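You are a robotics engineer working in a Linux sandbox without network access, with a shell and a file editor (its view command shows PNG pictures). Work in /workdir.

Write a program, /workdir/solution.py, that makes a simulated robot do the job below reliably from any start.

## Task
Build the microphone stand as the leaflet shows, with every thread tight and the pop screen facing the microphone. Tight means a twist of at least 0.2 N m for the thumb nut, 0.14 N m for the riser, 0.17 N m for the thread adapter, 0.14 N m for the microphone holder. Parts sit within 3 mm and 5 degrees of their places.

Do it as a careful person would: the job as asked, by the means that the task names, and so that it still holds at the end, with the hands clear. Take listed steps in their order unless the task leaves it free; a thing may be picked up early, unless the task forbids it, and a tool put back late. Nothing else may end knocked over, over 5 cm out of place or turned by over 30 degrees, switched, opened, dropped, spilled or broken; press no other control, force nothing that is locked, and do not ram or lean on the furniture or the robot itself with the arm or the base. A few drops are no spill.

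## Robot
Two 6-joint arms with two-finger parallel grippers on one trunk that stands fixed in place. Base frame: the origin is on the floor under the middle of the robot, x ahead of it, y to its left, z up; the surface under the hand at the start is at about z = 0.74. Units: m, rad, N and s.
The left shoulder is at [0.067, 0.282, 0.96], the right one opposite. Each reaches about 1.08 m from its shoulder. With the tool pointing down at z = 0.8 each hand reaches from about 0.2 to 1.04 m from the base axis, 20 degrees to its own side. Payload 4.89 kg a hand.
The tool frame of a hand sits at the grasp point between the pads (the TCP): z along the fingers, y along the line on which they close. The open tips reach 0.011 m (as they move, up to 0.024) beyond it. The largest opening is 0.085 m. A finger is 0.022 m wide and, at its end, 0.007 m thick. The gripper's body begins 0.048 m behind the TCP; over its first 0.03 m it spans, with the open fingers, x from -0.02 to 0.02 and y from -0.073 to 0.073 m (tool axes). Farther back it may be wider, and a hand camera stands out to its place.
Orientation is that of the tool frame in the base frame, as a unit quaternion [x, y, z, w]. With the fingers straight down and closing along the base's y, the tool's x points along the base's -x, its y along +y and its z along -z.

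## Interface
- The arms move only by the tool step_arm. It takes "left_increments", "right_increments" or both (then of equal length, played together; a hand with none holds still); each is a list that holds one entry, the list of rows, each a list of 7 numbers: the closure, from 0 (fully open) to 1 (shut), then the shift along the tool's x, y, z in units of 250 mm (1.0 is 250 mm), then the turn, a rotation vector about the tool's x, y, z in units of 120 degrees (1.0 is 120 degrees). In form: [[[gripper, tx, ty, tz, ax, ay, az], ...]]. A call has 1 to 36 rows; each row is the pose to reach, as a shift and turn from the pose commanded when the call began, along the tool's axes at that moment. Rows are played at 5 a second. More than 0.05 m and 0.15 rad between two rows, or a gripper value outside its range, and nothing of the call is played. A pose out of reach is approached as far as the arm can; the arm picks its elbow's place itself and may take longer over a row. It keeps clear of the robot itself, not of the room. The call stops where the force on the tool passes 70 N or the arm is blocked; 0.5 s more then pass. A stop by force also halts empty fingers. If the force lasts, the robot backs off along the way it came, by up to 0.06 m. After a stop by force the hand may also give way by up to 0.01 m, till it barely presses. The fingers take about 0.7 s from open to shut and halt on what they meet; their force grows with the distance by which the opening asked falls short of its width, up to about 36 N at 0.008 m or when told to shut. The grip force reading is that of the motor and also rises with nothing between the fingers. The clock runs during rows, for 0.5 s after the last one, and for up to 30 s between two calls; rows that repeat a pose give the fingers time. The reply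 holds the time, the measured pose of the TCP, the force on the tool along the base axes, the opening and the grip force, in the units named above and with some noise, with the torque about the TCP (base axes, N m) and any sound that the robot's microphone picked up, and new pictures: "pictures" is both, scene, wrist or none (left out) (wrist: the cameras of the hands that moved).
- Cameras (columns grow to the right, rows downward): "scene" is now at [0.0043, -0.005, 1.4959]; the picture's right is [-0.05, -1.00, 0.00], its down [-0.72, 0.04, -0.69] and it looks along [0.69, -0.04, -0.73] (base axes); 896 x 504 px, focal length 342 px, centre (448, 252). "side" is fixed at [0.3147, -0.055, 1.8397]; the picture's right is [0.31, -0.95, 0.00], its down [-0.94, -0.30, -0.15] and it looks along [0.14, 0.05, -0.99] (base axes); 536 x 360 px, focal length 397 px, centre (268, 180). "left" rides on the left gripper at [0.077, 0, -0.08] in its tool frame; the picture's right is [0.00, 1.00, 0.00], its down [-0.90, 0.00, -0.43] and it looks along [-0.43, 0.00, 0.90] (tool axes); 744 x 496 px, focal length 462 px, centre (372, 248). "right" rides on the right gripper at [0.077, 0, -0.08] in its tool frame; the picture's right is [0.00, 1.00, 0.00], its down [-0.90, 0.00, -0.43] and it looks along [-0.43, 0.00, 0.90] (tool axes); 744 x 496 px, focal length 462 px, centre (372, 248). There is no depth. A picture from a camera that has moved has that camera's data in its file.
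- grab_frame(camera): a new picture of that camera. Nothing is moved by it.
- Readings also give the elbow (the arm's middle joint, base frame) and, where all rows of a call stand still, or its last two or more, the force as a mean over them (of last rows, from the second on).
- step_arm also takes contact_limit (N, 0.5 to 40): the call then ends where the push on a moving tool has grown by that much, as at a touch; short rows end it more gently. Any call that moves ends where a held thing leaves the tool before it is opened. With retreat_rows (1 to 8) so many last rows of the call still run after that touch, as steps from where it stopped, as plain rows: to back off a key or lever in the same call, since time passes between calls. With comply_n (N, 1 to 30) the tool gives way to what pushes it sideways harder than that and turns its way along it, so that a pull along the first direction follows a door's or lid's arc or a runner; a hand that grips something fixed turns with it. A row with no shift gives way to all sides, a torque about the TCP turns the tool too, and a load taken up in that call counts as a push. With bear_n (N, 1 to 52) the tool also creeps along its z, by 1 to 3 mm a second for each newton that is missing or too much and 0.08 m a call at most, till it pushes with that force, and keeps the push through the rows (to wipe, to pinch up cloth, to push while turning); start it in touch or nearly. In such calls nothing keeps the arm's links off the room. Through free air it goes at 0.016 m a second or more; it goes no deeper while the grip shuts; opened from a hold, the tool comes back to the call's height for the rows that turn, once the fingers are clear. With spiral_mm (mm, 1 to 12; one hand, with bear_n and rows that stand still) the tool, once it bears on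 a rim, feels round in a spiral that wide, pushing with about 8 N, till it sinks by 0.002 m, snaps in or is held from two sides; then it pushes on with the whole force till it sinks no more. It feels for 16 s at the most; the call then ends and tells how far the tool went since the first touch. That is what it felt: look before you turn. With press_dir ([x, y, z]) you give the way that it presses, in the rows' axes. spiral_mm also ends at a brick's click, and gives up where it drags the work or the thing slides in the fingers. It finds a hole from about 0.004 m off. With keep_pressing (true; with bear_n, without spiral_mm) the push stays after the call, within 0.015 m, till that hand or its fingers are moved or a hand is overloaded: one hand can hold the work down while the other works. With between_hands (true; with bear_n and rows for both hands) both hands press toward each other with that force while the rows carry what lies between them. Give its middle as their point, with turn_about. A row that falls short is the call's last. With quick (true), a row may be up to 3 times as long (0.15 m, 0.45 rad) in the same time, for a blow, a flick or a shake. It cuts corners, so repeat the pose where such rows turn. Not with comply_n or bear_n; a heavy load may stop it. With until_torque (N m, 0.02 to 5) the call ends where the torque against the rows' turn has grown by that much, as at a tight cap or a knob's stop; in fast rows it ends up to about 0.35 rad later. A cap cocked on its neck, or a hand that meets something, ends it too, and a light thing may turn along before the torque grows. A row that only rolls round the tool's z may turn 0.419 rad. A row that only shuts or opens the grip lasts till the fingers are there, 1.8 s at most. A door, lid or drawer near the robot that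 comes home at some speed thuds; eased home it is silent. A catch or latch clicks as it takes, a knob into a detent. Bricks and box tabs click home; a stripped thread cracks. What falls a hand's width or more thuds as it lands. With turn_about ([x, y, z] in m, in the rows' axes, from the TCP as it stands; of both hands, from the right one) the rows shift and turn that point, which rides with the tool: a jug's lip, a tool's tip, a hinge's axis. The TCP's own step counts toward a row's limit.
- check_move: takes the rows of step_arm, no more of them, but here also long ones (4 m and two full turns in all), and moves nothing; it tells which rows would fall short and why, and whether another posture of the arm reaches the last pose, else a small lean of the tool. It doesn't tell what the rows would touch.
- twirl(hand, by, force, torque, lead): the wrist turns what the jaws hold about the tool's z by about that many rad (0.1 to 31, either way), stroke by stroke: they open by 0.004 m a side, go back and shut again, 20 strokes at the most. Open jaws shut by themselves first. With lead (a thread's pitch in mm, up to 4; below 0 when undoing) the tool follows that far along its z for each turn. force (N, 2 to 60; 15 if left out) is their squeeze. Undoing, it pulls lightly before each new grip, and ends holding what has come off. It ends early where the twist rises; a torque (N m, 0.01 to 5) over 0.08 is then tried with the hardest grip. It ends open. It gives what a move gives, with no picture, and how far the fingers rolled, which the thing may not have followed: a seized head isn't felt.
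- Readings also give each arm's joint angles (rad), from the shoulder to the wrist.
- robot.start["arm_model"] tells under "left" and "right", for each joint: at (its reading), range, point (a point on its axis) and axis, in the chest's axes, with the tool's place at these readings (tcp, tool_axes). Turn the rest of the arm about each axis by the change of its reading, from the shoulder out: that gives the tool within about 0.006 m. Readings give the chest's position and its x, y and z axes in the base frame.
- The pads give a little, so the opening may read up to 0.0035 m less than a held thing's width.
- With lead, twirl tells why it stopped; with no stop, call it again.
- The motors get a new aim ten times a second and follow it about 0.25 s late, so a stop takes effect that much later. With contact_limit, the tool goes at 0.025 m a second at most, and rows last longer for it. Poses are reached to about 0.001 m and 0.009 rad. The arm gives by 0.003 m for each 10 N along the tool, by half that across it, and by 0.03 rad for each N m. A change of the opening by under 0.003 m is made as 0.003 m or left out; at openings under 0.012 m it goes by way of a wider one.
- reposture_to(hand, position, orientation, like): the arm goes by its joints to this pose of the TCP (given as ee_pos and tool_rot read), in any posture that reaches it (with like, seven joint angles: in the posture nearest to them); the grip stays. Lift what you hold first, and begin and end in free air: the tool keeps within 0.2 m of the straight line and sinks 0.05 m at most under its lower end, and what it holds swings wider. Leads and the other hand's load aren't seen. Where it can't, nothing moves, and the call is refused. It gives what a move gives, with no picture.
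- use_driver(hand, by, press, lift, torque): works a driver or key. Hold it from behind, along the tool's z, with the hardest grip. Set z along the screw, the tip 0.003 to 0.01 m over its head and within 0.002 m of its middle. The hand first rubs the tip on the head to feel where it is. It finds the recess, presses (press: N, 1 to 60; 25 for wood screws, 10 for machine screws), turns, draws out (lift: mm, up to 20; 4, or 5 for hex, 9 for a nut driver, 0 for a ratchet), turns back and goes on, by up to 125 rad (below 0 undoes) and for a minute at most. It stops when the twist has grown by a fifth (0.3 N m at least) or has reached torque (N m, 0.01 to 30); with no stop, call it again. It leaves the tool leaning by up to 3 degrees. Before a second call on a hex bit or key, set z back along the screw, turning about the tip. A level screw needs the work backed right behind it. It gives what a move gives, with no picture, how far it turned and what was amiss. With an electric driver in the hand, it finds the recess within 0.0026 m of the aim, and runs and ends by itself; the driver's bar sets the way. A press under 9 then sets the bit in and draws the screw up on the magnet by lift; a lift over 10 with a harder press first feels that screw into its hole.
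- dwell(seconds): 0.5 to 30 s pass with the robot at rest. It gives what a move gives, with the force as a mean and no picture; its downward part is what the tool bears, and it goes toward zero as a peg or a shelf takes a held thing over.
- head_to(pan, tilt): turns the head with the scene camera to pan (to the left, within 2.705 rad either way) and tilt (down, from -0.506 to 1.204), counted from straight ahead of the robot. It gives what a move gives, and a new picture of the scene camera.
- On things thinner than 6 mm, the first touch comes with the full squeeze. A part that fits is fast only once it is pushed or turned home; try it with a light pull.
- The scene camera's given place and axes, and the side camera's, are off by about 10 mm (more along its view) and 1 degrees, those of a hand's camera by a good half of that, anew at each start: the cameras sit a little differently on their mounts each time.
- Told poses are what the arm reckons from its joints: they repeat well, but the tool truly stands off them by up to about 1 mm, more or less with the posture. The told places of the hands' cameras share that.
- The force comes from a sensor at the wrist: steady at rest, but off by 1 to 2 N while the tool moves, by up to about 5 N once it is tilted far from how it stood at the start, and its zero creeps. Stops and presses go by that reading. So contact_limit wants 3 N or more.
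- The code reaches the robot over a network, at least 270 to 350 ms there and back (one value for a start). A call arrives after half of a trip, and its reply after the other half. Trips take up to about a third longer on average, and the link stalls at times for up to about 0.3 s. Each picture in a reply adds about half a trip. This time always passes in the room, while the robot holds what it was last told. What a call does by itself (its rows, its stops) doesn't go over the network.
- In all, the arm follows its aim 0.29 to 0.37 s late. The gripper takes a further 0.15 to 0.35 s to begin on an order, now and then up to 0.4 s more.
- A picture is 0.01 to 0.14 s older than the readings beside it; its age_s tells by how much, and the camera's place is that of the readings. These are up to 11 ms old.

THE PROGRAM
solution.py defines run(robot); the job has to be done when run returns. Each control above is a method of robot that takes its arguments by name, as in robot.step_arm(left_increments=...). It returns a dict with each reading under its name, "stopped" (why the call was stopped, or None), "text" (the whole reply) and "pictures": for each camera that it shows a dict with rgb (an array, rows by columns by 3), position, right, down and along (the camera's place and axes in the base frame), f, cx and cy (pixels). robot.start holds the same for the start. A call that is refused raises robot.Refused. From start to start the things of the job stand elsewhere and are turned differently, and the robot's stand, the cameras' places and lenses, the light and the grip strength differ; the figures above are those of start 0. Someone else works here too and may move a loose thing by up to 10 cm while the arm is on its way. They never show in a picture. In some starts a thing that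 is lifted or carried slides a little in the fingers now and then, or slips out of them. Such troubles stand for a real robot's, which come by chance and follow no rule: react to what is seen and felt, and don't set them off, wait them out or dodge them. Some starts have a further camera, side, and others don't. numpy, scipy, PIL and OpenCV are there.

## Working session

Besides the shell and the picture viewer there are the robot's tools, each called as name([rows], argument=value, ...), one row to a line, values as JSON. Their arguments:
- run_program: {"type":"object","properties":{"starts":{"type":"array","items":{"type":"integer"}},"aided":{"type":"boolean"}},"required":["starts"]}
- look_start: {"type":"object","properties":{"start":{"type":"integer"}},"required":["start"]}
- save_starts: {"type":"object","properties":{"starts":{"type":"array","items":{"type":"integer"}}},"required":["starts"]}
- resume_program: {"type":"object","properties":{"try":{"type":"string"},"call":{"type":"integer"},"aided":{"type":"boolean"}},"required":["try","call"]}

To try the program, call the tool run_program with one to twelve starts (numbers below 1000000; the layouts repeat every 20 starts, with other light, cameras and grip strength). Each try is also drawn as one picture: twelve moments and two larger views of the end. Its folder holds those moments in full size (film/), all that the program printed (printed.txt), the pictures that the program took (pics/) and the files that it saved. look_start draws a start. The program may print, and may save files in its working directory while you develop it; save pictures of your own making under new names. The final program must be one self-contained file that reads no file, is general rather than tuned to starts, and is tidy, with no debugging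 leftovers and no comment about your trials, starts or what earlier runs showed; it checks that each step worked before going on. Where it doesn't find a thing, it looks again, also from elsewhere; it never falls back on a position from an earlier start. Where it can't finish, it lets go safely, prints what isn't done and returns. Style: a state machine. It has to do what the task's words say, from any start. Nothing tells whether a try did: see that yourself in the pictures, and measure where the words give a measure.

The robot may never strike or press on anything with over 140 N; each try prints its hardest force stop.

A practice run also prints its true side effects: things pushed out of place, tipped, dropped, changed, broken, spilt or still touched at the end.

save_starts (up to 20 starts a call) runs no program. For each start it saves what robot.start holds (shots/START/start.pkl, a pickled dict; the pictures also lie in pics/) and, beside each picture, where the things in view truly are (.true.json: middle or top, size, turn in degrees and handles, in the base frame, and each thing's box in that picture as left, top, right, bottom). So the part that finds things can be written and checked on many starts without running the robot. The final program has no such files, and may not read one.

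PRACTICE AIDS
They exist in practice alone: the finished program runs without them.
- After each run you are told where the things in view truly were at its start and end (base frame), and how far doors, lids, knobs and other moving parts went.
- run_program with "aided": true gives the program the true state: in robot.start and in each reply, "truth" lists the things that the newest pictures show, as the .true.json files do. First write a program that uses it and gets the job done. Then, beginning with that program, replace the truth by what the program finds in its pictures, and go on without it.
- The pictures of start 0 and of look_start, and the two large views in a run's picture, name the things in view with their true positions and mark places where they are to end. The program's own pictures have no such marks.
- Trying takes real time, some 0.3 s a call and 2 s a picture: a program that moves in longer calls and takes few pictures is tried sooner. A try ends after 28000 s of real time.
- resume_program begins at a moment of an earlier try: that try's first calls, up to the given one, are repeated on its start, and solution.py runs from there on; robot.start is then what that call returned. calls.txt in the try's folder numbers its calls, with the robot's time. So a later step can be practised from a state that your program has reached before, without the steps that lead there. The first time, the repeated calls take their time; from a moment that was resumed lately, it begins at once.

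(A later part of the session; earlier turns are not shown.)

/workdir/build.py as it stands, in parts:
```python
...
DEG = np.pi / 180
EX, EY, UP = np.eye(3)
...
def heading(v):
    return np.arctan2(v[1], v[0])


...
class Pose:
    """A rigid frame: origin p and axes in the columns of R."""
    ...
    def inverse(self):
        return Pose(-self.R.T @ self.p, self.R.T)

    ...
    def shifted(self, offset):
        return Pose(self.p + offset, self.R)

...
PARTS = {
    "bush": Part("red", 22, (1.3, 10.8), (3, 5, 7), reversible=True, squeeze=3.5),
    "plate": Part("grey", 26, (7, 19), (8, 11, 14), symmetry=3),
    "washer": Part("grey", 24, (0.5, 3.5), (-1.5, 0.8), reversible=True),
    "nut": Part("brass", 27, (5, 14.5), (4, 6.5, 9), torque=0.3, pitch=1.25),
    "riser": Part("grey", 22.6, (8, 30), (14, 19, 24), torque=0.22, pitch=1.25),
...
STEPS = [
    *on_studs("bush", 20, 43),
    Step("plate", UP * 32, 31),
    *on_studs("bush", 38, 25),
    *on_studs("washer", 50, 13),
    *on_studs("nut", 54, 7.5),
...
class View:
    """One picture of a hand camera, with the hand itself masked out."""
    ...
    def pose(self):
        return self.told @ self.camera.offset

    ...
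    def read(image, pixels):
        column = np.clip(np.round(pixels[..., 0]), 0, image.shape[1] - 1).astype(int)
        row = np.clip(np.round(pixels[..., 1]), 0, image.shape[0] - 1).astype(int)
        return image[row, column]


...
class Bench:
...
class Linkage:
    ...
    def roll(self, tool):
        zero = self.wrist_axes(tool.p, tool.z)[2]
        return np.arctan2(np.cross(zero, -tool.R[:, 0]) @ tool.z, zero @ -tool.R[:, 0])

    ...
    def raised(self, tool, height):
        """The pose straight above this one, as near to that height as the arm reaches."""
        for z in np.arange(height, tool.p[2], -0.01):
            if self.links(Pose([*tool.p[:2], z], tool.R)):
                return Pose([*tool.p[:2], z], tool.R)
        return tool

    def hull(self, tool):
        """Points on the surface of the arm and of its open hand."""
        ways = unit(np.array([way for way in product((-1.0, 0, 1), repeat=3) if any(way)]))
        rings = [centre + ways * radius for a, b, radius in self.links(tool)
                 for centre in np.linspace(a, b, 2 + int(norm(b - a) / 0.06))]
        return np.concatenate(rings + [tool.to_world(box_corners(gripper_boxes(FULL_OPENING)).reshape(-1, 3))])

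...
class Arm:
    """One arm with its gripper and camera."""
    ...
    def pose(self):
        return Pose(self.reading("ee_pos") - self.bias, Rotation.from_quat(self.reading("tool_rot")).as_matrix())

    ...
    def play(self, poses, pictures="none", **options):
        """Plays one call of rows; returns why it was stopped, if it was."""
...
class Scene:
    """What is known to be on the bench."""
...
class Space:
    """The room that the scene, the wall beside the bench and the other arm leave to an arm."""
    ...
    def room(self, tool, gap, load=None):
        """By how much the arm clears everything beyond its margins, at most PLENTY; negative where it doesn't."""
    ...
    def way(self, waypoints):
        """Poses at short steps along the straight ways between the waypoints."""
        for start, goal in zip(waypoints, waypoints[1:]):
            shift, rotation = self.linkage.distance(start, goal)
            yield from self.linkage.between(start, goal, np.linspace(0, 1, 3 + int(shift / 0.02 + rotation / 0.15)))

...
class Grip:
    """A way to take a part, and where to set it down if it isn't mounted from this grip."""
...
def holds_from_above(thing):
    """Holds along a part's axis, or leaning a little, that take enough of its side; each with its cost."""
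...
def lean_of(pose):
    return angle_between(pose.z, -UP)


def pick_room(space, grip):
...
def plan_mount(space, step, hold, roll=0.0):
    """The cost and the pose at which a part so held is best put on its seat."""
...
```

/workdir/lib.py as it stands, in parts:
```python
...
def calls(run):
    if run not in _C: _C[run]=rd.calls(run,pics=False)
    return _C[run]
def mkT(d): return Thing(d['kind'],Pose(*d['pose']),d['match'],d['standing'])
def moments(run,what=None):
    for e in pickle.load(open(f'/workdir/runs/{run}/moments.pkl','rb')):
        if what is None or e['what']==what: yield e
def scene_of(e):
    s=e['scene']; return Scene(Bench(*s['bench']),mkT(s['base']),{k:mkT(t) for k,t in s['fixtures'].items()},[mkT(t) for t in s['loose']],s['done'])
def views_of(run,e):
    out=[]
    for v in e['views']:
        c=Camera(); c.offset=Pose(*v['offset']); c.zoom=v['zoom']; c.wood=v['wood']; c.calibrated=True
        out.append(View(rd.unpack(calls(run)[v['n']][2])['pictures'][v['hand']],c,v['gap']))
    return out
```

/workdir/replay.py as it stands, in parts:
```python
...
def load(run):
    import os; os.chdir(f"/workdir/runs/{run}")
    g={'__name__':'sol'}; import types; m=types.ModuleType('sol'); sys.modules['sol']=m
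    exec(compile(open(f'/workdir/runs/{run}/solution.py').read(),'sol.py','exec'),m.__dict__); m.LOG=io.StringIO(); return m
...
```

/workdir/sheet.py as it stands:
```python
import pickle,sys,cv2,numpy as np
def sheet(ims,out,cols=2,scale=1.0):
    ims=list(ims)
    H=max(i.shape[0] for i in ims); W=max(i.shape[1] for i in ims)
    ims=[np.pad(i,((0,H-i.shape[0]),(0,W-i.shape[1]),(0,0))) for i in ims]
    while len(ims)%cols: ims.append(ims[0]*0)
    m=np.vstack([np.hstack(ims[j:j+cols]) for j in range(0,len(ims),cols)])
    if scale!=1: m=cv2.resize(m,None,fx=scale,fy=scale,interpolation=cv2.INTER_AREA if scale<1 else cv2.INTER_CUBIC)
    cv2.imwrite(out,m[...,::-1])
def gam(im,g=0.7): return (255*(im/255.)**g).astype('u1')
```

```bash
cd /workdir && ls runs/016_start26 && grep -n -m3 -B12 -A3 'TROUBLE' runs/016_start26/log.txt | cut -c1-260 | tail -40; cat grab.py; cat t10.py; cat an20.py
```

```text
calls.pkl
calls.txt
film
film.png
log.txt
pics
printed.txt
solution.py
times.txt
77-   feel False [ 0.  -0.5 -0.1] [ 0.7 -0.5 -0.3] gap 20
78-#80 t342 MOUNT l 5:bush 
79-   base True  [ 0.  -0.4  0.1] -0.05 m 0.82
80-   load [ 0.  -0.1  0.2] tilt [-0.  0.  0.] m 0.6  at [ 0.2 -0.1 28.1] 
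81-   feel False [0.3 0.4 0.3] [ 0.6 -0.2  0.7] gap 20
82-   feel False [ 0.3  0.1 -0.1] [ 0.4 -0.2  0.5] gap 21
83-#84 t358 VERIFY l 5:bush 
84-   base True  [-0.2  0.4  0.2] 0.01 m 0.83
85-   seated [-0.1 -0.1 -0.2] m 0.78 tone 0.88 col [0.4 0.7]
86-#85 t361 PICK l 6:bush 
87-   plan bus:S0@0.733,0.145/82 cost 0.1 lean 0 roll -0.6 open 31 tip 3.0 
88-   loose False [-0.8 -0.4 -0. ] 0.0 m 0.03 of 0.82 tone 0.0
89:!! #87 TROUBLE in pick: the bush isn't where it was seen
90-#87 t372 RECOVER l 6:bush try 2
91-#88 t376 SEARCH l 6:bush try 2
92-   base True  [-0.1 -0.3 -0.2] 0.1 m 0.86
--
207-#196 t1185 SET_DOWN r 13:riser 
208-   load [-0.2  0.2  0.1] tilt [ 0.  -0.   0.3] m 0.79  at [20.4  0.2 28.1] 
209-   feel False [ 0.5 -0.3  0.5] [-1.2 -0.6  0.1] gap 22
210-   feel True [ 0.2 -0.4  2.1] [ 0.5 -0.5  0.7] gap 22
211-#201 t1202 SEARCH r 13:riser 
212-   survey 0.65,-0.50 3 new ris:90@0.649,-0.501/87 | gone ris:90@0.650,-0.499/90 | missing {}
213-#206 t1223 PICK r 13:riser try 2
214-   plan ris:90@0.649,-0.501/87 cost 0.6 lean 50 roll 0.0 open 37 tip 13.1 -> 0.65,-0.50 tilt 0
215-   loose True [-0.   0.2 -0.6] 0.53 m 0.71 of 0.87 tone 0.79
216-   grip 14.6 21.6 25.0 [ 0.5 -0.7  0.2] [-1.3 -1.   1.9]
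217-   feel False [-0.1 -0.3 -0.2] [-0.5  0.5 -0.3] gap 22
218-#212 t1245 SET_DOWN r 13:riser try 2
219:!! #212 TROUBLE in set_down: the right arm refused a move: row 14 steps farther than a row can; nothing moved
220-#212 t1245 RECOVER r 13:riser try 3
221-   feel False [ 0.2 -0.2 -0.2] [-0.8 -0.3 -1. ] gap 22
222-   grip 14.6 21.6 25.1 [ 0.2 -0.2 -0.3] [-0.7  0.  -1.1]
223-#214 t1250 SET_DOWN r 13:riser try 3
224:!! #214 TROUBLE in set_down: the right arm refused a move: row 13 steps farther than a row can; nothing moved
225-#214 t1250 RECOVER r 13:riser try 4
226-   feel False [ 0.6 -0.2  0. ] [-0.7 -0.6 -0.4] gap 22
227-   grip 14.6 21.6 25.1 [ 0.6 -0.2 -0.1] [-0.4 -0.4 -0.8]
"""replays a run and pickles the scene and views at every survey, load and seat sighting"""
import sys,pickle,copy,replay,numpy as np
run=sys.argv[1]; m=replay.load(run); out=[]
def P(p): return (p.p.copy(),p.R.copy())
def T(t): return dict(kind=t.kind,pose=P(t.pose),match=t.match,standing=t.standing)
def S(s): return dict(bench=(s.bench.height,s.bench.low,s.bench.high),base=T(s.base),fixtures={k:T(t) for k,t in s.fixtures.items()},loose=[T(t) for t in s.loose],done=s.done)
oi=m.View.__init__
def init(self,picture,camera,gap): oi(self,picture,camera,gap); self.n=m.ROBOT.n; self.hand=m.JOB.arm.name
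m.View.__init__=init
def V(v): return dict(n=v.n,hand=v.hand,gap=v.gap,offset=P(v.camera.offset),zoom=v.camera.zoom,wood=v.camera.wood)
def hook(owner,name,rec):
    old=getattr(owner,name)
    def new(*a,**k): out.append(dict(what=name,n=m.ROBOT.n,scene=S(m.JOB.scene),**rec(*a,**k))); return old(*a,**k)
    setattr(owner,name,new)
hook(m.Scene,'take_in',lambda s,views,c:dict(views=[V(v) for v in views],centre=c))
hook(m.Scene,'sight_seated',lambda s,view,step:dict(views=[V(v) for v in (view if isinstance(view,list) else [view])]))
hook(m.Scene,'sight_loose',lambda s,view,t:dict(views=[V(view)],thing=T(t)))
hook(m,'sight_load',lambda view,load,*a:dict(views=[V(view)],thing=T(load)))
replay.play(m,run); pickle.dump(out,open(f'/workdir/runs/{run}/moments.pkl','wb'))
from lib import *
import lib
run='014_start3'
e=[e for e in moments(run,'take_in') if e['n']==237][0]
sc=scene_of(e); sc.take_in(views_of(run,e),e['centre'])
class R: start=calls(run)[0][2]
arms=[Arm(R,n) for n in ('left','right')]
for a,o in zip(arms,arms[::-1]): a.keep_out=o.linkage.hull(o.park)
w=[t for t in sc.loose if t.kind=='washer' and not t.standing][0]; print(w.middle,w.pose.tilt/DEG,w.skin[:,2].min())
others=[t for t in sc.loose if t.kind!='washer']
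def show(w):
    sc.loose=others+[w]; t0=time.time(); p=plan_step(sc,arms,STEPS[7])
    if not p: print('none',time.time()-t0); return
    arm,g=p; tips=g.tool.p+g.tool.z*tip_reach(.024)
    print(g.thing.kind,'tilt %.0f cost %.1f lean %.0f'%(w.pose.tilt/DEG,g.cost,lean_of(g.tool)/DEG),'past middle %.1f'%((tips-w.middle)@g.tool.z*1e3),'above floor %.1f'%((tips[2]-sc.floor(tips))*1e3),g.place and 'place tilt %.0f lean %.0f'%(g.place.tilt/DEG,lean_of(g.place@g.hold.inverse())/DEG),'%.1fs'%(time.time()-t0))
t=Thing('washer',Pose([.46,-.02,.75],turn(level(1.)*12*DEG)),.8,False); t.pose=t.pose.shifted(UP*(sc.bench.height-t.skin[:,2].min()))
sc.loose=others+[t]; sp=Space(sc,arms[1],[t]); part=PARTS['washer']
for h,c in leaning_holds(t,part):
    g=Grip(t,part,h,.038); tool=g.tool; tips=tool.p+tool.z*tip_reach(.024)
    if lean_of(tool)<9*DEG and tips[2]>sc.bench.height: print(round(c,2),round(lean_of(tool)/DEG),(tips[2]-sc.bench.height)*1e3,sp.room(tool,.024),pick_room(sp,g),[(round(r.tilt/DEG),round(c,1)) for r,c in resting_ways(g)])
import sys,pickle,numpy as np
np.set_printoptions(precision=1,suppress=True,linewidth=200)
run,a,b=sys.argv[1],int(sys.argv[2]),int(sys.argv[3])
f=open(f'runs/{run}/calls.pkl','rb'); n=-1
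while True:
    try: name,k,r=pickle.load(f)
    except EOFError: break
    if 'refused' in r: continue
    n+=1
    if n>b: break
    if n<a: continue
    h='left' if 'left_increments' in k or k.get('hand')=='left' else 'right'
    rows=k.get(h+'_increments',[[[0]]])[0]
    tr=[t for t in (r.get('truth') or []) if isinstance(t,dict) and 'centre' in t and np.linalg.norm(np.array(t['centre'])-r[h+'_ee_pos'])<.06]
    print(n,name,h[0],len(rows),'cl %.1f'%((1-rows[-1][0])*85.2),'pos',np.array(r[h+'_ee_pos'])*1e3,'gap %.1f'%(r[h+'_finger_gap']*1e3),'gf',r[h+'_grip_force'],'F',np.array(r[h+'_force']),r['stopped'],[(t['name'],np.array(t['centre'])*1e3,t.get('tilt')) for t in tr])
```

```bash
cd /workdir && grep -n -m2 -B25 -A8 'no clear way for the arm' runs/016_start22/log.txt | cut -c1-240 | head -70
```

```text
195-#185 t878 PICK l 11:nut try 2
196-   plan nut:S0@0.704,0.389/80 cost 0.7 lean 7 roll -0.7 open 36 tip 4.8 
197-   loose True [-0.1 -0.2  0. ] 0.0 m 0.86 of 0.8 tone 0.98
198-   grip 19.0 26.3 34.8 [-0.3 -0.6 -0.1] [ 0.6 -0.4 -0.1]
199-   feel False [ 0.2 -0.6  0.4] [ 0.5 -0.6 -1.1] gap 26
200-#189 t891 MOUNT l 11:nut try 2
201-   base True  [ 1.2 -0.4  0.2] 0.06 m 0.89
202-   load [-0.2 -0.1 -0. ] tilt [ 0. -0. -0.] m 0.87  at [-0.5 -0.1 28.7] 
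203-   feel False [-0.2 -0.1 -0.2] [ 0.8 -0.2  0. ] gap 26
204-   feel True [-0.2 -0.   8. ] [ 0.6 -0.3  1. ] gap 26
205-   screw [10.2  3.3 -0.5] [ 8.5  2.4 -1.4] [0.1, -0.16, 0.01] 
206-   held True 0.0 [8.97, 2.78, -5.17]
207-#196 t916 TIGHTEN l 11:nut try 2
208-   twirl (16.057, False) [ 2.   0.4 -2.7] gap 39 fingers rolled: 16.057 | strokes: 6
209-   twirl (15.708, False) [ 0.  -0.1 -2.4] gap 39 fingers rolled: 15.708 | strokes: 6
210-   twirl (3.159, True) [ 0.3  0.1 -0.2] gap 39 fingers rolled: 3.159 | strokes: 4 | stopped: the twist at the wrist rose to the torque asked for
211-#200 t1080 VERIFY l 11:nut try 2
212-   base True  [-0.6 -0.3 -0.1] -0.09 m 0.88
213-   seated [ 0.1 -0.1  0.3] m 0.85 tone 0.84 col [0.4 0.2]
214-#201 t1082 PICK l 12:nut 
215-   plan nut:88@0.638,0.374/79 cost 4.5 lean 2 roll -1.5 open 41 tip 14.4 -> 0.69,0.32 tilt 90
216-   loose True [-1.5 -0.   0.3] 2.13 m 0.75 of 0.79 tone 0.99
217-   grip 19.0 26.9 34.7 [-0.4  0.5 -0.4] [ 0.3 -0.2  0.4]
218-   feel False [-0.4  0.5 -0.5] [ 0.7  0.1 -0.7] gap 27
219-#207 t1103 SET_DOWN l 12:nut 
220:!! #207 TROUBLE in set_down: there is no clear way for the arm
221-#207 t1103 RECOVER l 12:nut try 2
222-   feel False [-0.4  0.   0. ] [ 0.9 -0.1 -1. ] gap 27
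223-   grip 19.0 26.9 35.1 [-0.5 -0.1  0. ] [ 0.9 -0.2 -1.1]
224-#209 t1108 SET_DOWN l 12:nut try 2
225:!! #209 TROUBLE in set_down: there is no clear way for the arm
226-#209 t1108 RECOVER l 12:nut try 3
227-   feel False [-0.3  0.  -0.8] [ 0.6 -0.5 -0.7] gap 27
228-   grip 19.0 26.9 35.1 [-0.3  0.  -0.9] [ 0.6 -0.2 -0.9]
229-#211 t1114 SET_DOWN l 12:nut try 3
230-!! #211 TROUBLE in set_down: there is no clear way for the arm
231-#211 t1114 RECOVER l 12:nut try 4
232-   feel False [-0.6  0.1 -0.5] [ 0.5 -0.4 -1.1] gap 27
233-   grip 19.0 26.9 34.7 [-0.5  0.1 -0.5] [ 0.8 -0.4 -1.1]
```

```bash
cd /workdir && cat replay.py dev_rec.py rd.py ed.py; sed -n 170,196p runs/016_start22/log.txt | cut -c1-240
```

```text
"""replays a recorded run through the solution that ran it; hook(name,fn) wraps functions"""
import sys,io,pickle,numpy as np,rd,contextlib
class Done(Exception): pass
class Robot:
    class Refused(Exception): pass
    def __init__(s,run,stop=10**9):
        s.c=rd.calls(run,pics=False); s.start=rd.unpack(s.c[0][2]); s.n=0; s.t=0; s.stop=stop
    def __getattr__(s,name):
        if name.startswith('__'): raise AttributeError(name)
        def f(**k):
            if s.n+1>=min(len(s.c),s.stop+1): raise Done
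            s.n+=1; n,kk,r=s.c[s.n]
            assert n==name,(s.n,n,name)
            if 'refused' in r: raise s.Refused(r['refused'])
            s.t=r['t']; s.last=r; return rd.unpack(r)
        return f
def load(run):
    import os; os.chdir(f"/workdir/runs/{run}")
    g={'__name__':'sol'}; import types; m=types.ModuleType('sol'); sys.modules['sol']=m
    exec(compile(open(f'/workdir/runs/{run}/solution.py').read(),'sol.py','exec'),m.__dict__); m.LOG=io.StringIO(); return m
def play(m,run,stop=10**9):
    r=Robot(run,stop)
    try: m.run(r)
    except Done: pass
    return m.JOB


import pickle as _pk, time as _time, traceback as _tb
def _pack(r):
    r=dict(r)
    if r.get('pictures'): r['pictures']={h:{**p,'rgb':cv2.imencode('.png',p['rgb'],[cv2.IMWRITE_PNG_COMPRESSION,1])[1]} for h,p in r['pictures'].items()}
    return r
class Rec:
    """records every call and reply"""
    def __init__(s,robot):
        s._r=robot; s.start=robot.start; s.Refused=robot.Refused; s.n=0; s.f=open('calls.pkl','wb'); _pk.dump(('start',{},_pack(robot.start)),s.f); s.tf=open('times.txt','w'); s.t=robot.start['t']; s.w=_time.time()
    def __getattr__(s,name):
        if name.startswith('__'): raise AttributeError(name)
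        def f(**k):
            t0=_time.time()
            try: r=getattr(s._r,name)(**k)
            except s.Refused as e: _pk.dump((name,k,{'refused':str(e)}),s.f); s.f.flush(); raise
            t1=_time.time(); s.n+=1; s.last=r; _pk.dump((name,k,_pack(r)),s.f); s.f.flush()
            print(s.n,name,'sim %.1f'%(r['t']-s.t),'real %.1f'%(t1-t0),'think %.1f'%(t0-s.w),'pics',len(r.get('pictures') or {}),_time.strftime('%H:%M:%S'),file=s.tf,flush=True); s.t=r['t']; s.w=t1
            return r
        return f
import pickle,sys,cv2,glob
def unpack(r):
    for p in (r.get('pictures') or {}).values():
        if p['rgb'].ndim<3: p['rgb']=cv2.imdecode(p['rgb'],cv2.IMREAD_COLOR)
    return r
def calls(run,pics=True):
    f=open(f'/workdir/runs/{run}/calls.pkl','rb'); out=[]
    while True:
        try: n,k,r=pickle.load(f); out.append((n,k,unpack(r) if pics else r))
        except (EOFError,pickle.UnpicklingError): return out
def sub(f,*pairs):
    s=open('/workdir/src/'+f).read()
    for a,b in pairs:
        assert s.count(a)==1,(f,s.count(a),a)
        s=s.replace(a,b)
    open('/workdir/src/'+f,'w').write(s)
def between(f,a,b,new):
    s=open('/workdir/src/'+f).read()
    assert s.count(a)==1,(f,s.count(a),a)
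    i=s.index(a); j=s.index(b,i+1) if b else len(s)
    open('/workdir/src/'+f,'w').write(s[:i]+new+s[j:])
   seated [-0.1 -0.1 -0.5] m 0.8 tone 0.9 col [ 0.1 -0.4]
#163 t655 PICK l 10:nut 
   plan nut:S0@0.582,0.389/80 cost 0.9 lean 7 roll -1.3 open 36 tip 4.8 
   loose True [-2.1  0.6 -0. ] 0.0 m 0.83 of 0.8 tone 1.0
   grip 19.0 26.3 35.4 [-0.2 -0.1  0.5] [1.5 0.2 2.4]
   feel False [-0.3 -0.3 -0.2] [ 0.7 -0.2 -0.9] gap 26
#169 t676 MOUNT l 10:nut 
   base True  [ 0.  -0.4  0. ] 0.02 m 0.88
   load [ 0.2 -0.1  0.1] tilt [-0. -0.  0.] m 0.88  at [ 0.7 -0.1 29.3] 
   base True  [-0.   0.3 -0.1] 0.03 m 0.88
   load [-0.   0.   0.1] tilt [-0. -0.  0.] m 0.88  at [ 0.7 -0.1 29.3] 
   feel False [-0.   0.5  0.2] [ 0.1  0.3 -0.6] gap 26
   feel True [-0.1  0.1  8.6] [0.4 0.  0.1] gap 26
   screw [ 8.7 -2.2 -0.7] [ 7.1 -2.4 -1.7] [-0.14, -0.15, 0.03] 
   held True 0.0 [7.54, -1.53, -3.64]
#177 t700 TIGHTEN l 10:nut 
   twirl (15.533, False) [ 1.8 -0.5 -1.6] gap 39 fingers rolled: 15.533 | strokes: 6
   twirl (15.708, False) [-0.8 -0.4 -2.2] gap 39 fingers rolled: 15.708 | strokes: 6
   twirl (3.526, True) [ 1.1 -0.2 -0.1] gap 39 fingers rolled: 3.526 | strokes: 4 | stopped: the twist at the wrist rose to the torque asked for
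#181 t866 VERIFY l 10:nut 
   base True  [-0.6 -0.1  0. ] -0.07 m 0.9
   seated [-0.1  0.   0.9] m 0.87 tone 0.81 col [ 0.8 -0. ]
#182 t868 PICK l 11:nut 
   plan nut:S0@0.705,0.387/80 cost 0.7 lean 7 roll -0.9 open 36 tip 4.8 
   loose True [-1.6  2.6  0. ] 0.0 m 0.84 of 0.8 tone 0.98
#185 t878 PICK l 11:nut try 2
   plan nut:S0@0.704,0.389/80 cost 0.7 lean 7 roll -0.7 open 36 tip 4.8 
```

```bash
cd /workdir && cat > dev_mom.py <<'EOF'

# moments: what the program knew at each state and sighting
_MOM=None
def _P(p): return None if p is None else (p.p.copy(),p.R.copy())
def _T(t): return None if t is None else dict(kind=t.kind,pose=_P(t.pose),match=t.match,standing=t.standing)
def _S(s): return s and dict(bench=(s.bench.height,s.bench.low,s.bench.high),base=_T(s.base),fixtures={k:_T(t) for k,t in s.fixtures.items()},loose=[_T(t) for t in s.loose],done=s.done,column=_P(s.column),failed=[_P(p) for p in s.failed])
def _V(v): return dict(n=v.n,hand=v.hand,gap=v.gap,offset=_P(v.camera.offset),zoom=v.camera.zoom,wood=v.camera.wood)
def _put(**e):
    global _MOM
    if _MOM is None: _MOM=open('moments.pkl','wb')
    _pk.dump(dict(n=ROBOT.n,scene=_S(JOB.scene),**e),_MOM); _MOM.flush()
_oi=View.__init__
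def _init(self,picture,camera,gap): _oi(self,picture,camera,gap); self.n=ROBOT.n; self.hand=JOB.arm.name
View.__init__=_init
def _hook(owner,name,rec):
    old=getattr(owner,name) if owner else globals()[name]
    def new(*a,**k): _put(what=name,**rec(*a,**k)); return old(*a,**k)
    setattr(owner,name,new) if owner else globals().__setitem__(name,new)
_hook(Scene,'take_in',lambda s,views,c:dict(views=[_V(v) for v in views],centre=c))
_hook(Scene,'sight_seated',lambda s,views,step:dict(views=[_V(v) for v in views]))
_hook(Scene,'sight_loose',lambda s,view,t:dict(views=[_V(view)],thing=_T(t)))
_hook(None,'sight_load',lambda view,load,*a:dict(views=[_V(view)],thing=_T(load)))
def _J(j):
    a,g=j.arm,j.grip
    return dict(hand=a.name,aim=_P(a.aim),gap=a.gap,load=_T(a.load),width=a.part and a.part.width,grip=g and dict(thing=_T(g.thing),hold=_P(g.hold),opening=g.opening,place=_P(g.place),width=g.part.width))
for _s in ('choose','pick','set_down','mount'): _hook(Job,_s,_J)
EOF
cat > grab.py <<'EOF'
"""replays an older run and writes its moments"""
import sys,replay
run=sys.argv[1]; m=replay.load(run)
exec(open('/workdir/dev_mom.py').read(),m.__dict__)
replay.play(m,run,int(sys.argv[2]) if len(sys.argv)>2 else 10**9)
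EOF
python3 - <<'EOF'
s=open('/workdir/lib.py').read()
a=s.index('def moments'); b=s.index('def views_of')
s=s[:a]+'''def moments(run,what=None):
    f=open(f'/workdir/runs/{run}/moments.pkl','rb')
    while True:
        try: x=pickle.load(f)
        except EOFError: return
        for e in x if isinstance(x,list) else [x]:
            if what is None or e['what']==what: yield e
def scene_of(e):
    s=e['scene']; sc=Scene(Bench(*s['bench']),mkT(s['base']),{k:mkT(t) for k,t in s['fixtures'].items()},[mkT(t) for t in s['loose']],s['done'])
    if 'column' in s: sc.column=Pose(*s['column']); sc.failed=[Pose(*p) for p in s['failed']]
    return sc
def arms_of(run):
    class R: start=pickle.load(open(f'/workdir/runs/{run}/calls.pkl','rb'))[2]
    arms=[Arm(R,n) for n in ('left','right')]
    for a,o in zip(arms,arms[::-1]): a.keep_out=o.linkage.hull(o.park)
    return arms
def moment(run,what,n): return [e for e in moments(run,what) if e['n']==n][0]
'''+s[b:]
open('/workdir/lib.py','w').write(s)
EOF
grep -n -m1 TROUBLE runs/016_start30/log.txt; grep -n TROUBLE runs/016_start34/log.txt | head -3; grep -n TROUBLE runs/016_start24/log.txt | head -8
export OMP_NUM_THREADS=1; (time python3 grab.py 016_start22 212; python3 grab.py 016_start30; python3 grab.py 016_start26 214 ) > a.txt 2>&1 &
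(python3 grab.py 016_start34;  python3 grab.py 016_start24) > b.txt 2>&1 &
wait; cat a.txt b.txt
```

```text
70:!! #73 TROUBLE in choose: there is no clear way to grip a bush
187:!! #170 TROUBLE in set_down: the nut has slipped out of the fingers
216:!! #212 TROUBLE in pick: the nut isn't where it was seen
261:!! #273 TROUBLE in pick: the nut has slipped out of the fingers
301:!! #271 TROUBLE in mount: something is in the way of the pop screen
309:!! #275 TROUBLE in mount: something is in the way of the pop screen
317:!! #279 TROUBLE in mount: something is in the way of the pop screen
332:!! #290 TROUBLE in set_down: the pop screen didn't go into its block
347:!! #301 TROUBLE in set_down: the pop screen didn't go into its block
362:!! #312 TROUBLE in set_down: the pop screen didn't go into its block
377:!! #323 TROUBLE in set_down: the pop screen didn't go into its block
392:!! #334 TROUBLE in set_down: the pop screen didn't go into its block
pick: the bush isn't where it was seen
mount: the base wasn't where it was seen
set_down: there is no clear way for the arm
set_down: there is no clear way for the arm
set_down: there is no clear way for the arm

real	1m43.927s
user	1m42.127s
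sys	0m0.266s
choose: there is no clear way to grip a bush
choose: there is no clear way to grip a bush
choose: there is no clear way to grip a bush
choose: there is no clear way to grip a bush
choose: there is no clear way to grip a bush
choose: there is no clear way to grip a bush
choose: there is no clear way to grip a bush
choose: there is no clear way to grip a bush
choose: there is no clear way to grip a bush
choose: there is no clear way to grip a bush
choose: there is no clear way to grip a bush
choose: there is no clear way to grip a bush
choose: there is no clear way to grip a bush
choose: there is no clear way to grip a bush
not mounted: bush, bush, bush, washer, washer, washer, nut, nut, nut, riser, collar, adapter, holder, microphone, windscreen, pop screen
pick: the bush isn't where it was seen
set_down: the right arm refused a move: row 14 steps farther than a row can; nothing moved
set_down: the nut has slipped out of the fingers
pick: the nut isn't where it was seen
pick: the nut has slipped out of the fingers
not mounted: nut, riser, collar, adapter, holder, microphone, windscreen, pop screen
mount: something is in the way of the pop screen
mount: something is in the way of the pop screen
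mount: something is in the way of the pop screen
set_down: the pop screen didn't go into its block
set_down: the pop screen didn't go into its block
set_down: the pop screen didn't go into its block
set_down: the pop screen didn't go into its block
set_down: the pop screen didn't go into its block
set_down: the pop screen didn't go into its block
set_down: the pop screen didn't go into its block
set_down: the pop screen didn't go into its block
set_down: the pop screen didn't go into its block
set_down: the pop screen didn't go into its block
finish: the pop screen didn't go into its block
not mounted: pop screen
```

```bash
cd /workdir && cat > t11.py <<'EOF'
from lib import *
run='016_start22'; e=moment(run,'set_down',207); sc=scene_of(e); arms=arms_of(run); arm=arms[0]
aim=Pose(*e['aim']); load=mkT(e['load']); place=Pose(*e['grip']['place'])
goal=(place@load.pose.inverse()).shifted(UP*.03); sp=Space(sc,arm)
L=arm.linkage
print('start',aim.p,L.roll(aim),lean_of(aim)/DEG,sp.room(aim,e['gap'],load),'goal',goal.p,L.roll(goal),lean_of(goal)/DEG,sp.room(goal,e['gap'],load))
for h in np.arange(.85,1.25,.05):
    w=[L.raised(p,h) for p in (aim,goal)]
    print(h,[round(x.p[2],2) for x in w],np.array([sp.room(p,e['gap'],load) for p in sp.way(w)])*1e3)
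print('wall',sp.wall,sc.bench.high)
print('----30')
run='016_start30'; e=moment(run,'choose',73); sc=scene_of(e); arms=arms_of(run)
print(sc.base.pose.p,heading(sc.base.pose.R[:,0])/DEG,sc.done,sc.column.p)
for t in sc.things: print(t.kind,t.middle,round(t.pose.tilt/DEG),t.standing)
for arm in arms:
  for t in sc.loose:
    if t.kind=='bush':
        sp=Space(sc,arm,[t]); hs=holds_from_above(t)
        print(arm.name,t.middle,len(hs),sum(pick_room(sp,Grip(t,PARTS['bush'],h,.031))>0 for h,c in hs[::7]),[plan_mount(sp,STEPS[sc.done],h)[0] for h,c in hs[:5]])
EOF
python3 t11.py
```

```text
start [0.64 0.38 0.79] -1.466883130625826 0.212242873825351 -inf goal [0.7  0.31 0.8 ] 1.0840457146423277 7.908026631534861e-19 0.012
0.85 [np.float64(0.85), np.float64(0.85)] [-inf -inf  12.  12.  12.  12.  12.  12.  12.  12.  12.  12.  12.  12.  12.  12.  12.  12.  12.  12.  12.  12.  12.  12.  12.]
0.9 [np.float64(0.9), np.float64(0.9)] [-inf -inf  12.  12.  12.  12.  12.  12.  12.  12.  12.  12.  12.  12.  12.  12.  12.  12.  12.  12.  12.  12.  12.  12.  12.]
0.9500000000000001 [np.float64(0.95), np.float64(0.95)] [-inf -inf  12.  12.  12.  12.  12.  12.  12.  12.  12.  12.  12.  12.  12.  12.  12.  12.  12.  12.  12.  12.  12.  12.  12.]
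1.0 [np.float64(1.0), np.float64(1.0)] [-inf -inf  12.  12.  12.  12.  12.  12.  12.  12.  12.  12.  12.  12.  12.  12.  12.  12.  12.  12.  12.  12.  12.  12.  12.]
1.0500000000000003 [np.float64(1.05), np.float64(1.05)] [-inf -inf  12.  12.  12.  12.  12.  12.  12.  12.  12.  12.  12.  12.  12.  12.  12.  12.  12.  12.  12.  12.  12.  12.  12.]
1.1 [np.float64(1.1), np.float64(1.1)] [-inf -inf  12.  12.  12.  12.  12.  12.  12.  12.  12.  12.  12.  12.  12.  12.  12.  12.  12.  12.  12.  12.  12.  12.  12.]
1.1500000000000004 [np.float64(1.15), np.float64(1.15)] [-inf -inf  12.  12.  12.  12.  12.  12.  12.  12.  12.  12.  12.  12.  12.  12.  12.  12.  12.  12.  12.  12.  12.  12.  12.]
1.2000000000000002 [np.float64(1.2), np.float64(1.2)] [-inf -inf  12.  12.  12.  12.  12.  12.  12.  12.  12.  12.  12.  12.  12.  12.  12.  12.  12.  12.  12.  12.  12.  12.  12.]
wall 0.5834595109819083 [1.19 0.57]
----30
[ 0.56 -0.03  0.74] 125.08938072359679 4 [0. 0. 0.]
base [ 0.56 -0.03  0.77] 0 False
bush [0.56 0.02 0.76] 0 False
bush [ 0.52 -0.07  0.76] 0 False
bush [ 0.61 -0.06  0.76] 0 False
plate [ 0.56 -0.03  0.78] 0 False
washer tray [0.61 0.23 0.75] 0 False
collar tray [ 0.61 -0.3   0.75] 0 False
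leaflet [ 0.8  -0.06  0.87] 0 False
bush [0.67 0.14 0.75] 3 False
bush [0.62 0.14 0.75] 3 False
bush [0.57 0.14 0.75] 3 False
washer [0.51 0.25 0.75] 7 False
washer [0.56 0.26 0.75] 0 True
washer [0.62 0.26 0.75] 0 True
nut [0.69 0.39 0.74] 1 False
nut [0.65 0.33 0.75] 2 False
nut [0.55 0.37 0.75] 11 False
riser [ 0.64 -0.24  0.76] 90 False
collar [ 0.51 -0.31  0.76] 0 True
adapter [ 0.57 -0.33  0.76] 0 True
holder [ 0.58 -0.23  0.77] 0 True
microphone [ 0.67 -0.36  0.8 ] 0 True
windscreen [ 0.59 -0.39  0.77] 0 True
pop screen [ 0.69 -0.26  0.87] 0 False
left [0.67 0.14 0.75] 288 0 [np.float64(0.06530154582122195), np.float64(0.07285152738641212), np.float64(0.09400208465338154), np.float64(0.09172072728703536), np.float64(0.09494459091559337)]
left [0.62 0.14 0.75] 288 0 [np.float64(0.06530154582122195), np.float64(0.07285152738641212), np.float64(0.09400208465338154), np.float64(0.09172072728703536), np.float64(0.09494459091559337)]
left [0.57 0.14 0.75] 288 0 [np.float64(0.06530154582122195), np.float64(0.07285152738641212), np.float64(0.09400208465338154), np.float64(0.09172072728703536), np.float64(0.09494459091559337)]
right [0.67 0.14 0.75] 288 0 [np.float64(0.11676904946892798), np.float64(0.1225179252188269), np.float64(0.14342361191934955), np.float64(0.14125659115453038), np.float64(0.14494257112648562)]
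right [0.62 0.14 0.75] 288 0 [np.float64(0.11676904946892798), np.float64(0.1225179252188269), np.float64(0.14342361191934955), np.float64(0.14125659115453038), np.float64(0.14494257112648562)]
right [0.57 0.14 0.75] 288 0 [np.float64(0.11676904946892798), np.float64(0.1225179252188269), np.float64(0.14342361191934955), np.float64(0.14125659115453038), np.float64(0.14494257112648562)]
```

```bash
cd /workdir && head -82 runs/016_start30/log.txt | cut -c1-420; head -12 runs/016_start34/log.txt | cut -c1-420; grep -h calibrate runs/016_start*/log.txt
```

```text
#0 t0 SET_UP l  
   calibrate (array([561. , -34.2, 736.4]), 125.0, 0.72) [ -1.4  -1.3 -14.4]
   calibrate (array([561.2, -35.1, 740.7]), 124.5, 0.83) [-3. -1.  7.]
#16 t77 SEARCH r 0:bush 
   base True  [ 0.   0.7 -0.4] 0.03 m 0.75
   survey 0.61,-0.30 3 new ris:90@0.640,-0.239/76 col:S0@0.513,-0.306/81 ada:S0@0.572,-0.327/78 hol:S0@0.582,-0.231/79 mic:S0@0.670,-0.363/72 win:S0@0.590,-0.395/91 pop:0@0.690,-0.263/75 | gone  | missing {'bush': 6, 'plate': 1, 'washer': 3, 'nut': 3}
#19 t94 SEARCH r 0:bush 
   base True  [ 2.1 -0.5 -4.3] 0.37 m 0.87
   survey 0.61,0.23 3 new bus:3@0.674,0.141/82 bus:3@0.621,0.136/82 bus:3@0.565,0.135/82 bus:3@0.550,0.325/81 bus:3@0.582,0.196/81 bus:4@0.503,0.155/80 pla:S0@0.685,0.232/76 was:7@0.509,0.255/81 was:S0@0.564,0.256/69 was:S0@0.619,0.257/69 nut:1@0.686,0.389/91 nut:2@0.651,0.327/86 nut:11@0.552,0.373/85 | gone  | missing {}
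#23 t128 PICK l 0:bush 
   plan bus:3@0.550,0.325/81 cost 1.1 lean 4 roll -0.1 open 36 tip 5.8 
   loose True [1.5 0.3 0.1] 2.9 m 0.89 of 0.81 tone 0.98
   feel False [-0.2  0.1 -0.4] [ 0.  -0.3 -0.1] gap 20
#29 t174 MOUNT l 0:bush 
   base True  [-1.8  1.2  1.6] 0.23 m 0.77
   load [-0.5  0.1  0.1] tilt [-0.  0. -0.] m 0.82  at [-1.6  0.1 30.2] 
   base True  [-0.  -0.1  0.4] 0.1 m 0.79
   load [-0.   0.   0.1] tilt [-0.  0. -0.] m 0.82  at [-1.6  0.1 30.3] 
   feel False [-0.3  0.2  0.1] [-0.3  0.   0.7] gap 20
   feel False [ 0.6 -0.2 -0. ] [-0.1 -1.2  0.3] gap 22
#34 t190 VERIFY l 0:bush 
   base True  [0.  0.2 1.3] -0.0 m 0.68
   seated [ 0.2 -0.  -0.6] m 0.88 tone 0.89 col [0. 0.]
#35 t192 PICK l 1:bush 
   plan bus:3@0.582,0.196/81 cost 1.1 lean 4 roll -1.2 open 36 tip 5.8 
   loose True [0.2 0.5 0.2] 2.82 m 0.87 of 0.81 tone 1.0
   grip 18.5 20.8 6.2 [-0.2  0.5 -0.4] [ 0.  -0.2  0.5]
   feel False [-0.8  0.7 -0.7] [-0.1 -1.2 -0.2] gap 21
#41 t212 MOUNT l 1:bush 
   base True  [-1.2 -1.  -1.2] -0.12 m 0.72
   load [-0.5  0.1  0.1] tilt [-0.   0.  -0.1] m 0.79  at [-0.9  0.1 29.8] 
   base True  [-0.4  0.5  1.2] -0.06 m 0.65
   load [-0.1  0.   0.1] tilt [-0.  0. -0.] m 0.8  at [-0.9  0.1 29.9] 
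   feel False [0.3 0.5 0.3] [-0.3 -0.2  0.5] gap 21
   feel False [ 0.2  0.4 -0.3] [ 0.1 -0.3 -0.1] gap 22
#46 t228 VERIFY l 1:bush 
   base True  [-0.  -0.3  0.2] 0.11 m 0.64
   seated [-0.1 -0.  -2.2] m 0.86 tone 0.93 col [0. 0.]
   base True  [ 0.9  0.2 -2.9] -0.1 m 0.88
   seated [-0.5 -0.2 -0.1] m 0.81 tone 0.94 col [0. 0.]
   base True  [0.  0.3 0.5] 0.04 m 0.83
   seated [-0.4 -0.4  0.1] m 0.83 tone 0.99 col [0. 0.]
#49 t241 PICK l 2:bush 
   plan bus:4@0.503,0.155/80 cost 1.2 lean 3 roll 1.0 open 36 tip 5.8 
   loose True [0.1 0.5 0.2] 2.81 m 0.91 of 0.8 tone 0.99
   feel False [-0.  -0.5 -0.6] [-0.2 -0.9 -0.7] gap 20
#55 t261 MOUNT l 2:bush 
   base True  [-0.5 -0.9  0.3] -0.1 m 0.83
   load [-0.4  0.2 -0. ] tilt [ 0. -0. -0.] m 0.79  at [ 0.5  0.2 30. ] 
   base True  [ 0.  0. -0.] 0.0 m 0.8
   load [ 0. -0.  0.] tilt [-0. -0.  0.] m 0.83  at [ 0.5  0.1 30. ] 
   feel False [-0.3 -0.   0.6] [ 0.1 -0.3  0.5] gap 20
   feel False [-0.  -0.   0.8] [ 0.1 -0.1  0.3] gap 21
#60 t279 VERIFY l 2:bush 
   base True  [ 0.2 -0.1 -0. ] -0.04 m 0.8
   seated [ 0.  -0.1  0.1] m 0.89 tone 0.95 col [0. 0.]
#61 t281 PICK l 3:plate 
   plan pla:S0@0.685,0.232/76 cost 0.0 lean 0 roll 0.1 open 35 tip 8.0 
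   loose True [ 1.9 -1.7  0.1] 0.0 m 0.63 of 0.76 tone 0.98
   grip 18.0 25.6 29.4 [ 0.2 -0.3  0.4] [-0.4 -0.1  2.7]
   feel False [-0.4  0.1 -0.2] [-0.3 -0.4 -1.5] gap 26
#68 t304 MOUNT l 3:plate 
   base True  [ 0.7  0.3 -0.3] 0.27 m 0.85
   load [ 0.8  0.2 -0.1] tilt [ 0.   0.  -1.1] m 0.82  at [ 1.2  0.2 32.3] 
   feel False [-0.3 -0.4 -0.2] [-0.1 -0.9 -0.6] gap 26
   feel False [-0.2 -0.3  0.4] [ 0.  -1.2 -0.2] gap 26
#72 t317 VERIFY l 3:plate 
   base True  [-0.   0.  -0.4] -0.14 m 0.89
   seated [-0.5 -0.2 -0.2] m 0.91 tone 0.99 col [0. 0.]
!! #73 TROUBLE in choose: there is no clear way to grip a bush
#73 t319 RECOVER l 4:bush 
#74 t344 SEARCH l 4:bush 
   base True  [ 1.3 -0.3 -0.1] -0.04 m 0.83
   survey 0.67,0.14 3 new  | gone  | missing {}
!! #79 TROUBLE in choose: there is no clear way to grip a bush
#79 t363 RECOVER l 4:bush try 2
#80 t388 SEARCH l 4:bush try 2
   base True  [ 0.  -0.6 -0.2] 0.2 m 0.77
   survey 0.67,0.14 3 new  | gone  | missing {}
!! #84 TROUBLE in choose: there is no clear way to grip a bush
#84 t407 RECOVER l 4:bush try 3
#85 t432 SEARCH l 4:bush try 3
#0 t0 SET_UP l  
   calibrate (array([523.6, -35.8, 739.6]), -82.7, 0.87) [-1.  -5.1 -6.6]
   calibrate (array([522.1, -36. , 740.2]), -82.9, 0.83) [ 2.2 -4.5  3. ]
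#16 t76 SEARCH r 0:bush 
   base True  [ 0.3  0.7 -0.4] 0.09 m 0.77
   survey 0.51,-0.28 3 new ris:89@0.407,-0.187/68 col:S0@0.420,-0.281/82 ada:S0@0.391,-0.383/80 hol:S0@0.531,-0.198/67 mic:S0@0.499,-0.317/53 win:S0@0.579,-0.366/85 pop:0@0.600,-0.250/71 | gone  | missing {'bush': 6, 'plate': 1, 'washer': 3, 'nut': 3}
#19 t92 SEARCH r 0:bush 
   base True  [ 2.5 -0.9 -0.1] 0.04 m 0.88
   survey 0.52,0.23 3 new bus:S0@0.522,0.189/85 bus:S0@0.467,0.189/85 bus:S0@0.467,0.134/84 bus:S0@0.427,0.130/83 bus:S0@0.419,0.335/77 bus:S0@0.419,0.386/76 pla:7@0.619,0.210/83 was:S0@0.412,0.254/80 was:S0@0.467,0.254/80 was:S0@0.522,0.254/78 nut:S0@0.485,0.302/82 nut:S0@0.419,0.296/81 nut:50@0.542,0.368/79 | gone  | missing {}
#23 t127 PICK l 0:bush 
   plan bus:S0@0.467,0.134/84 cost 0.1 lean 0 roll 0.0 open 31 tip 3.0 
   loose True [-1.3  0.6  0. ] 0.0 m 0.88 of 0.84 tone 1.0
   calibrate (array([709. , -34.6, 740.2]), -162.0, 0.88) [-5.4 -1.4 -0.8]
   calibrate (array([708.7, -35. , 740. ]), -162.1, 0.89) [ 3.4  1.9 -3.7]
   calibrate (array([635.3, -29.1, 736.1]), 96.0, 0.67) [ -4.1   1.7 -14.2]
   calibrate (array([634.4, -28.5, 736.8]), 97.7, 0.73) [  4.4   1.8 -13.9]
   calibrate (array([644.9, -23.3, 740.1]), 104.7, 0.87) [ 0.7  0.4 -6. ]
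   calibrate (array([646.1, -23.6, 740. ]), 104.8, 0.89) [ 6.4  1.5 -6. ]
   calibrate (array([572.9,  -4.2, 740. ]), -9.6, 0.9) [2.5 4.7 2.3]
   calibrate (array([572.5,  -4.3, 740.6]), -9.7, 0.91) [ 5.1 -4.  -6.3]
   calibrate (array([656.5, -32.4, 739.5]), -101.3, 0.87) [ 1.3 -4.2 -1.2]
   calibrate (array([657.5, -33.5, 740.4]), -101.3, 0.9) [-9.5  4.8 -1.9]
   calibrate (array([570.8, -49.1, 739.8]), -18.8, 0.79) [ 5.  -0.7 -2. ]
   calibrate (array([571.4, -48.3, 740.3]), -18.9, 0.91) [-0.7 -3.4 -2.3]
   calibrate (array([500.5,  10. , 740.9]), 90.4, 0.89) [1.  1.5 3.1]
   calibrate (array([499.2,  10.3, 740.5]), 90.4, 0.88) [-7.  -5.4  0.6]
   calibrate (array([720.5, -31.2, 740. ]), 16.6, 0.93) [-0.1  3.1 -1. ]
   calibrate (array([720.4, -31.6, 740.6]), 16.7, 0.91) [ 3.   0.3 17.6]
   calibrate (array([561. , -34.2, 736.4]), 125.0, 0.72) [ -1.4  -1.3 -14.4]
   calibrate (array([561.2, -35.1, 740.7]), 124.5, 0.83) [-3. -1.  7.]
   calibrate (array([562.4, -32.6, 740.2]), 115.2, 0.86) [-2.2 -6.1 -2.2]
   calibrate (array([562.5, -33.8, 740.3]), 115.2, 0.86) [1.4 5.6 9.3]
   calibrate (array([711.2,  15.4, 740. ]), 98.0, 0.82) [-2.6  3.1  6.7]
   calibrate (array([710.9,  15.7, 740.5]), 98.1, 0.9) [ 3.8  0.9 -6. ]
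   calibrate (array([523.6, -35.8, 739.6]), -82.7, 0.87) [-1.  -5.1 -6.6]
   calibrate (array([522.1, -36. , 740.2]), -82.9, 0.83) [ 2.2 -4.5  3. ]
```

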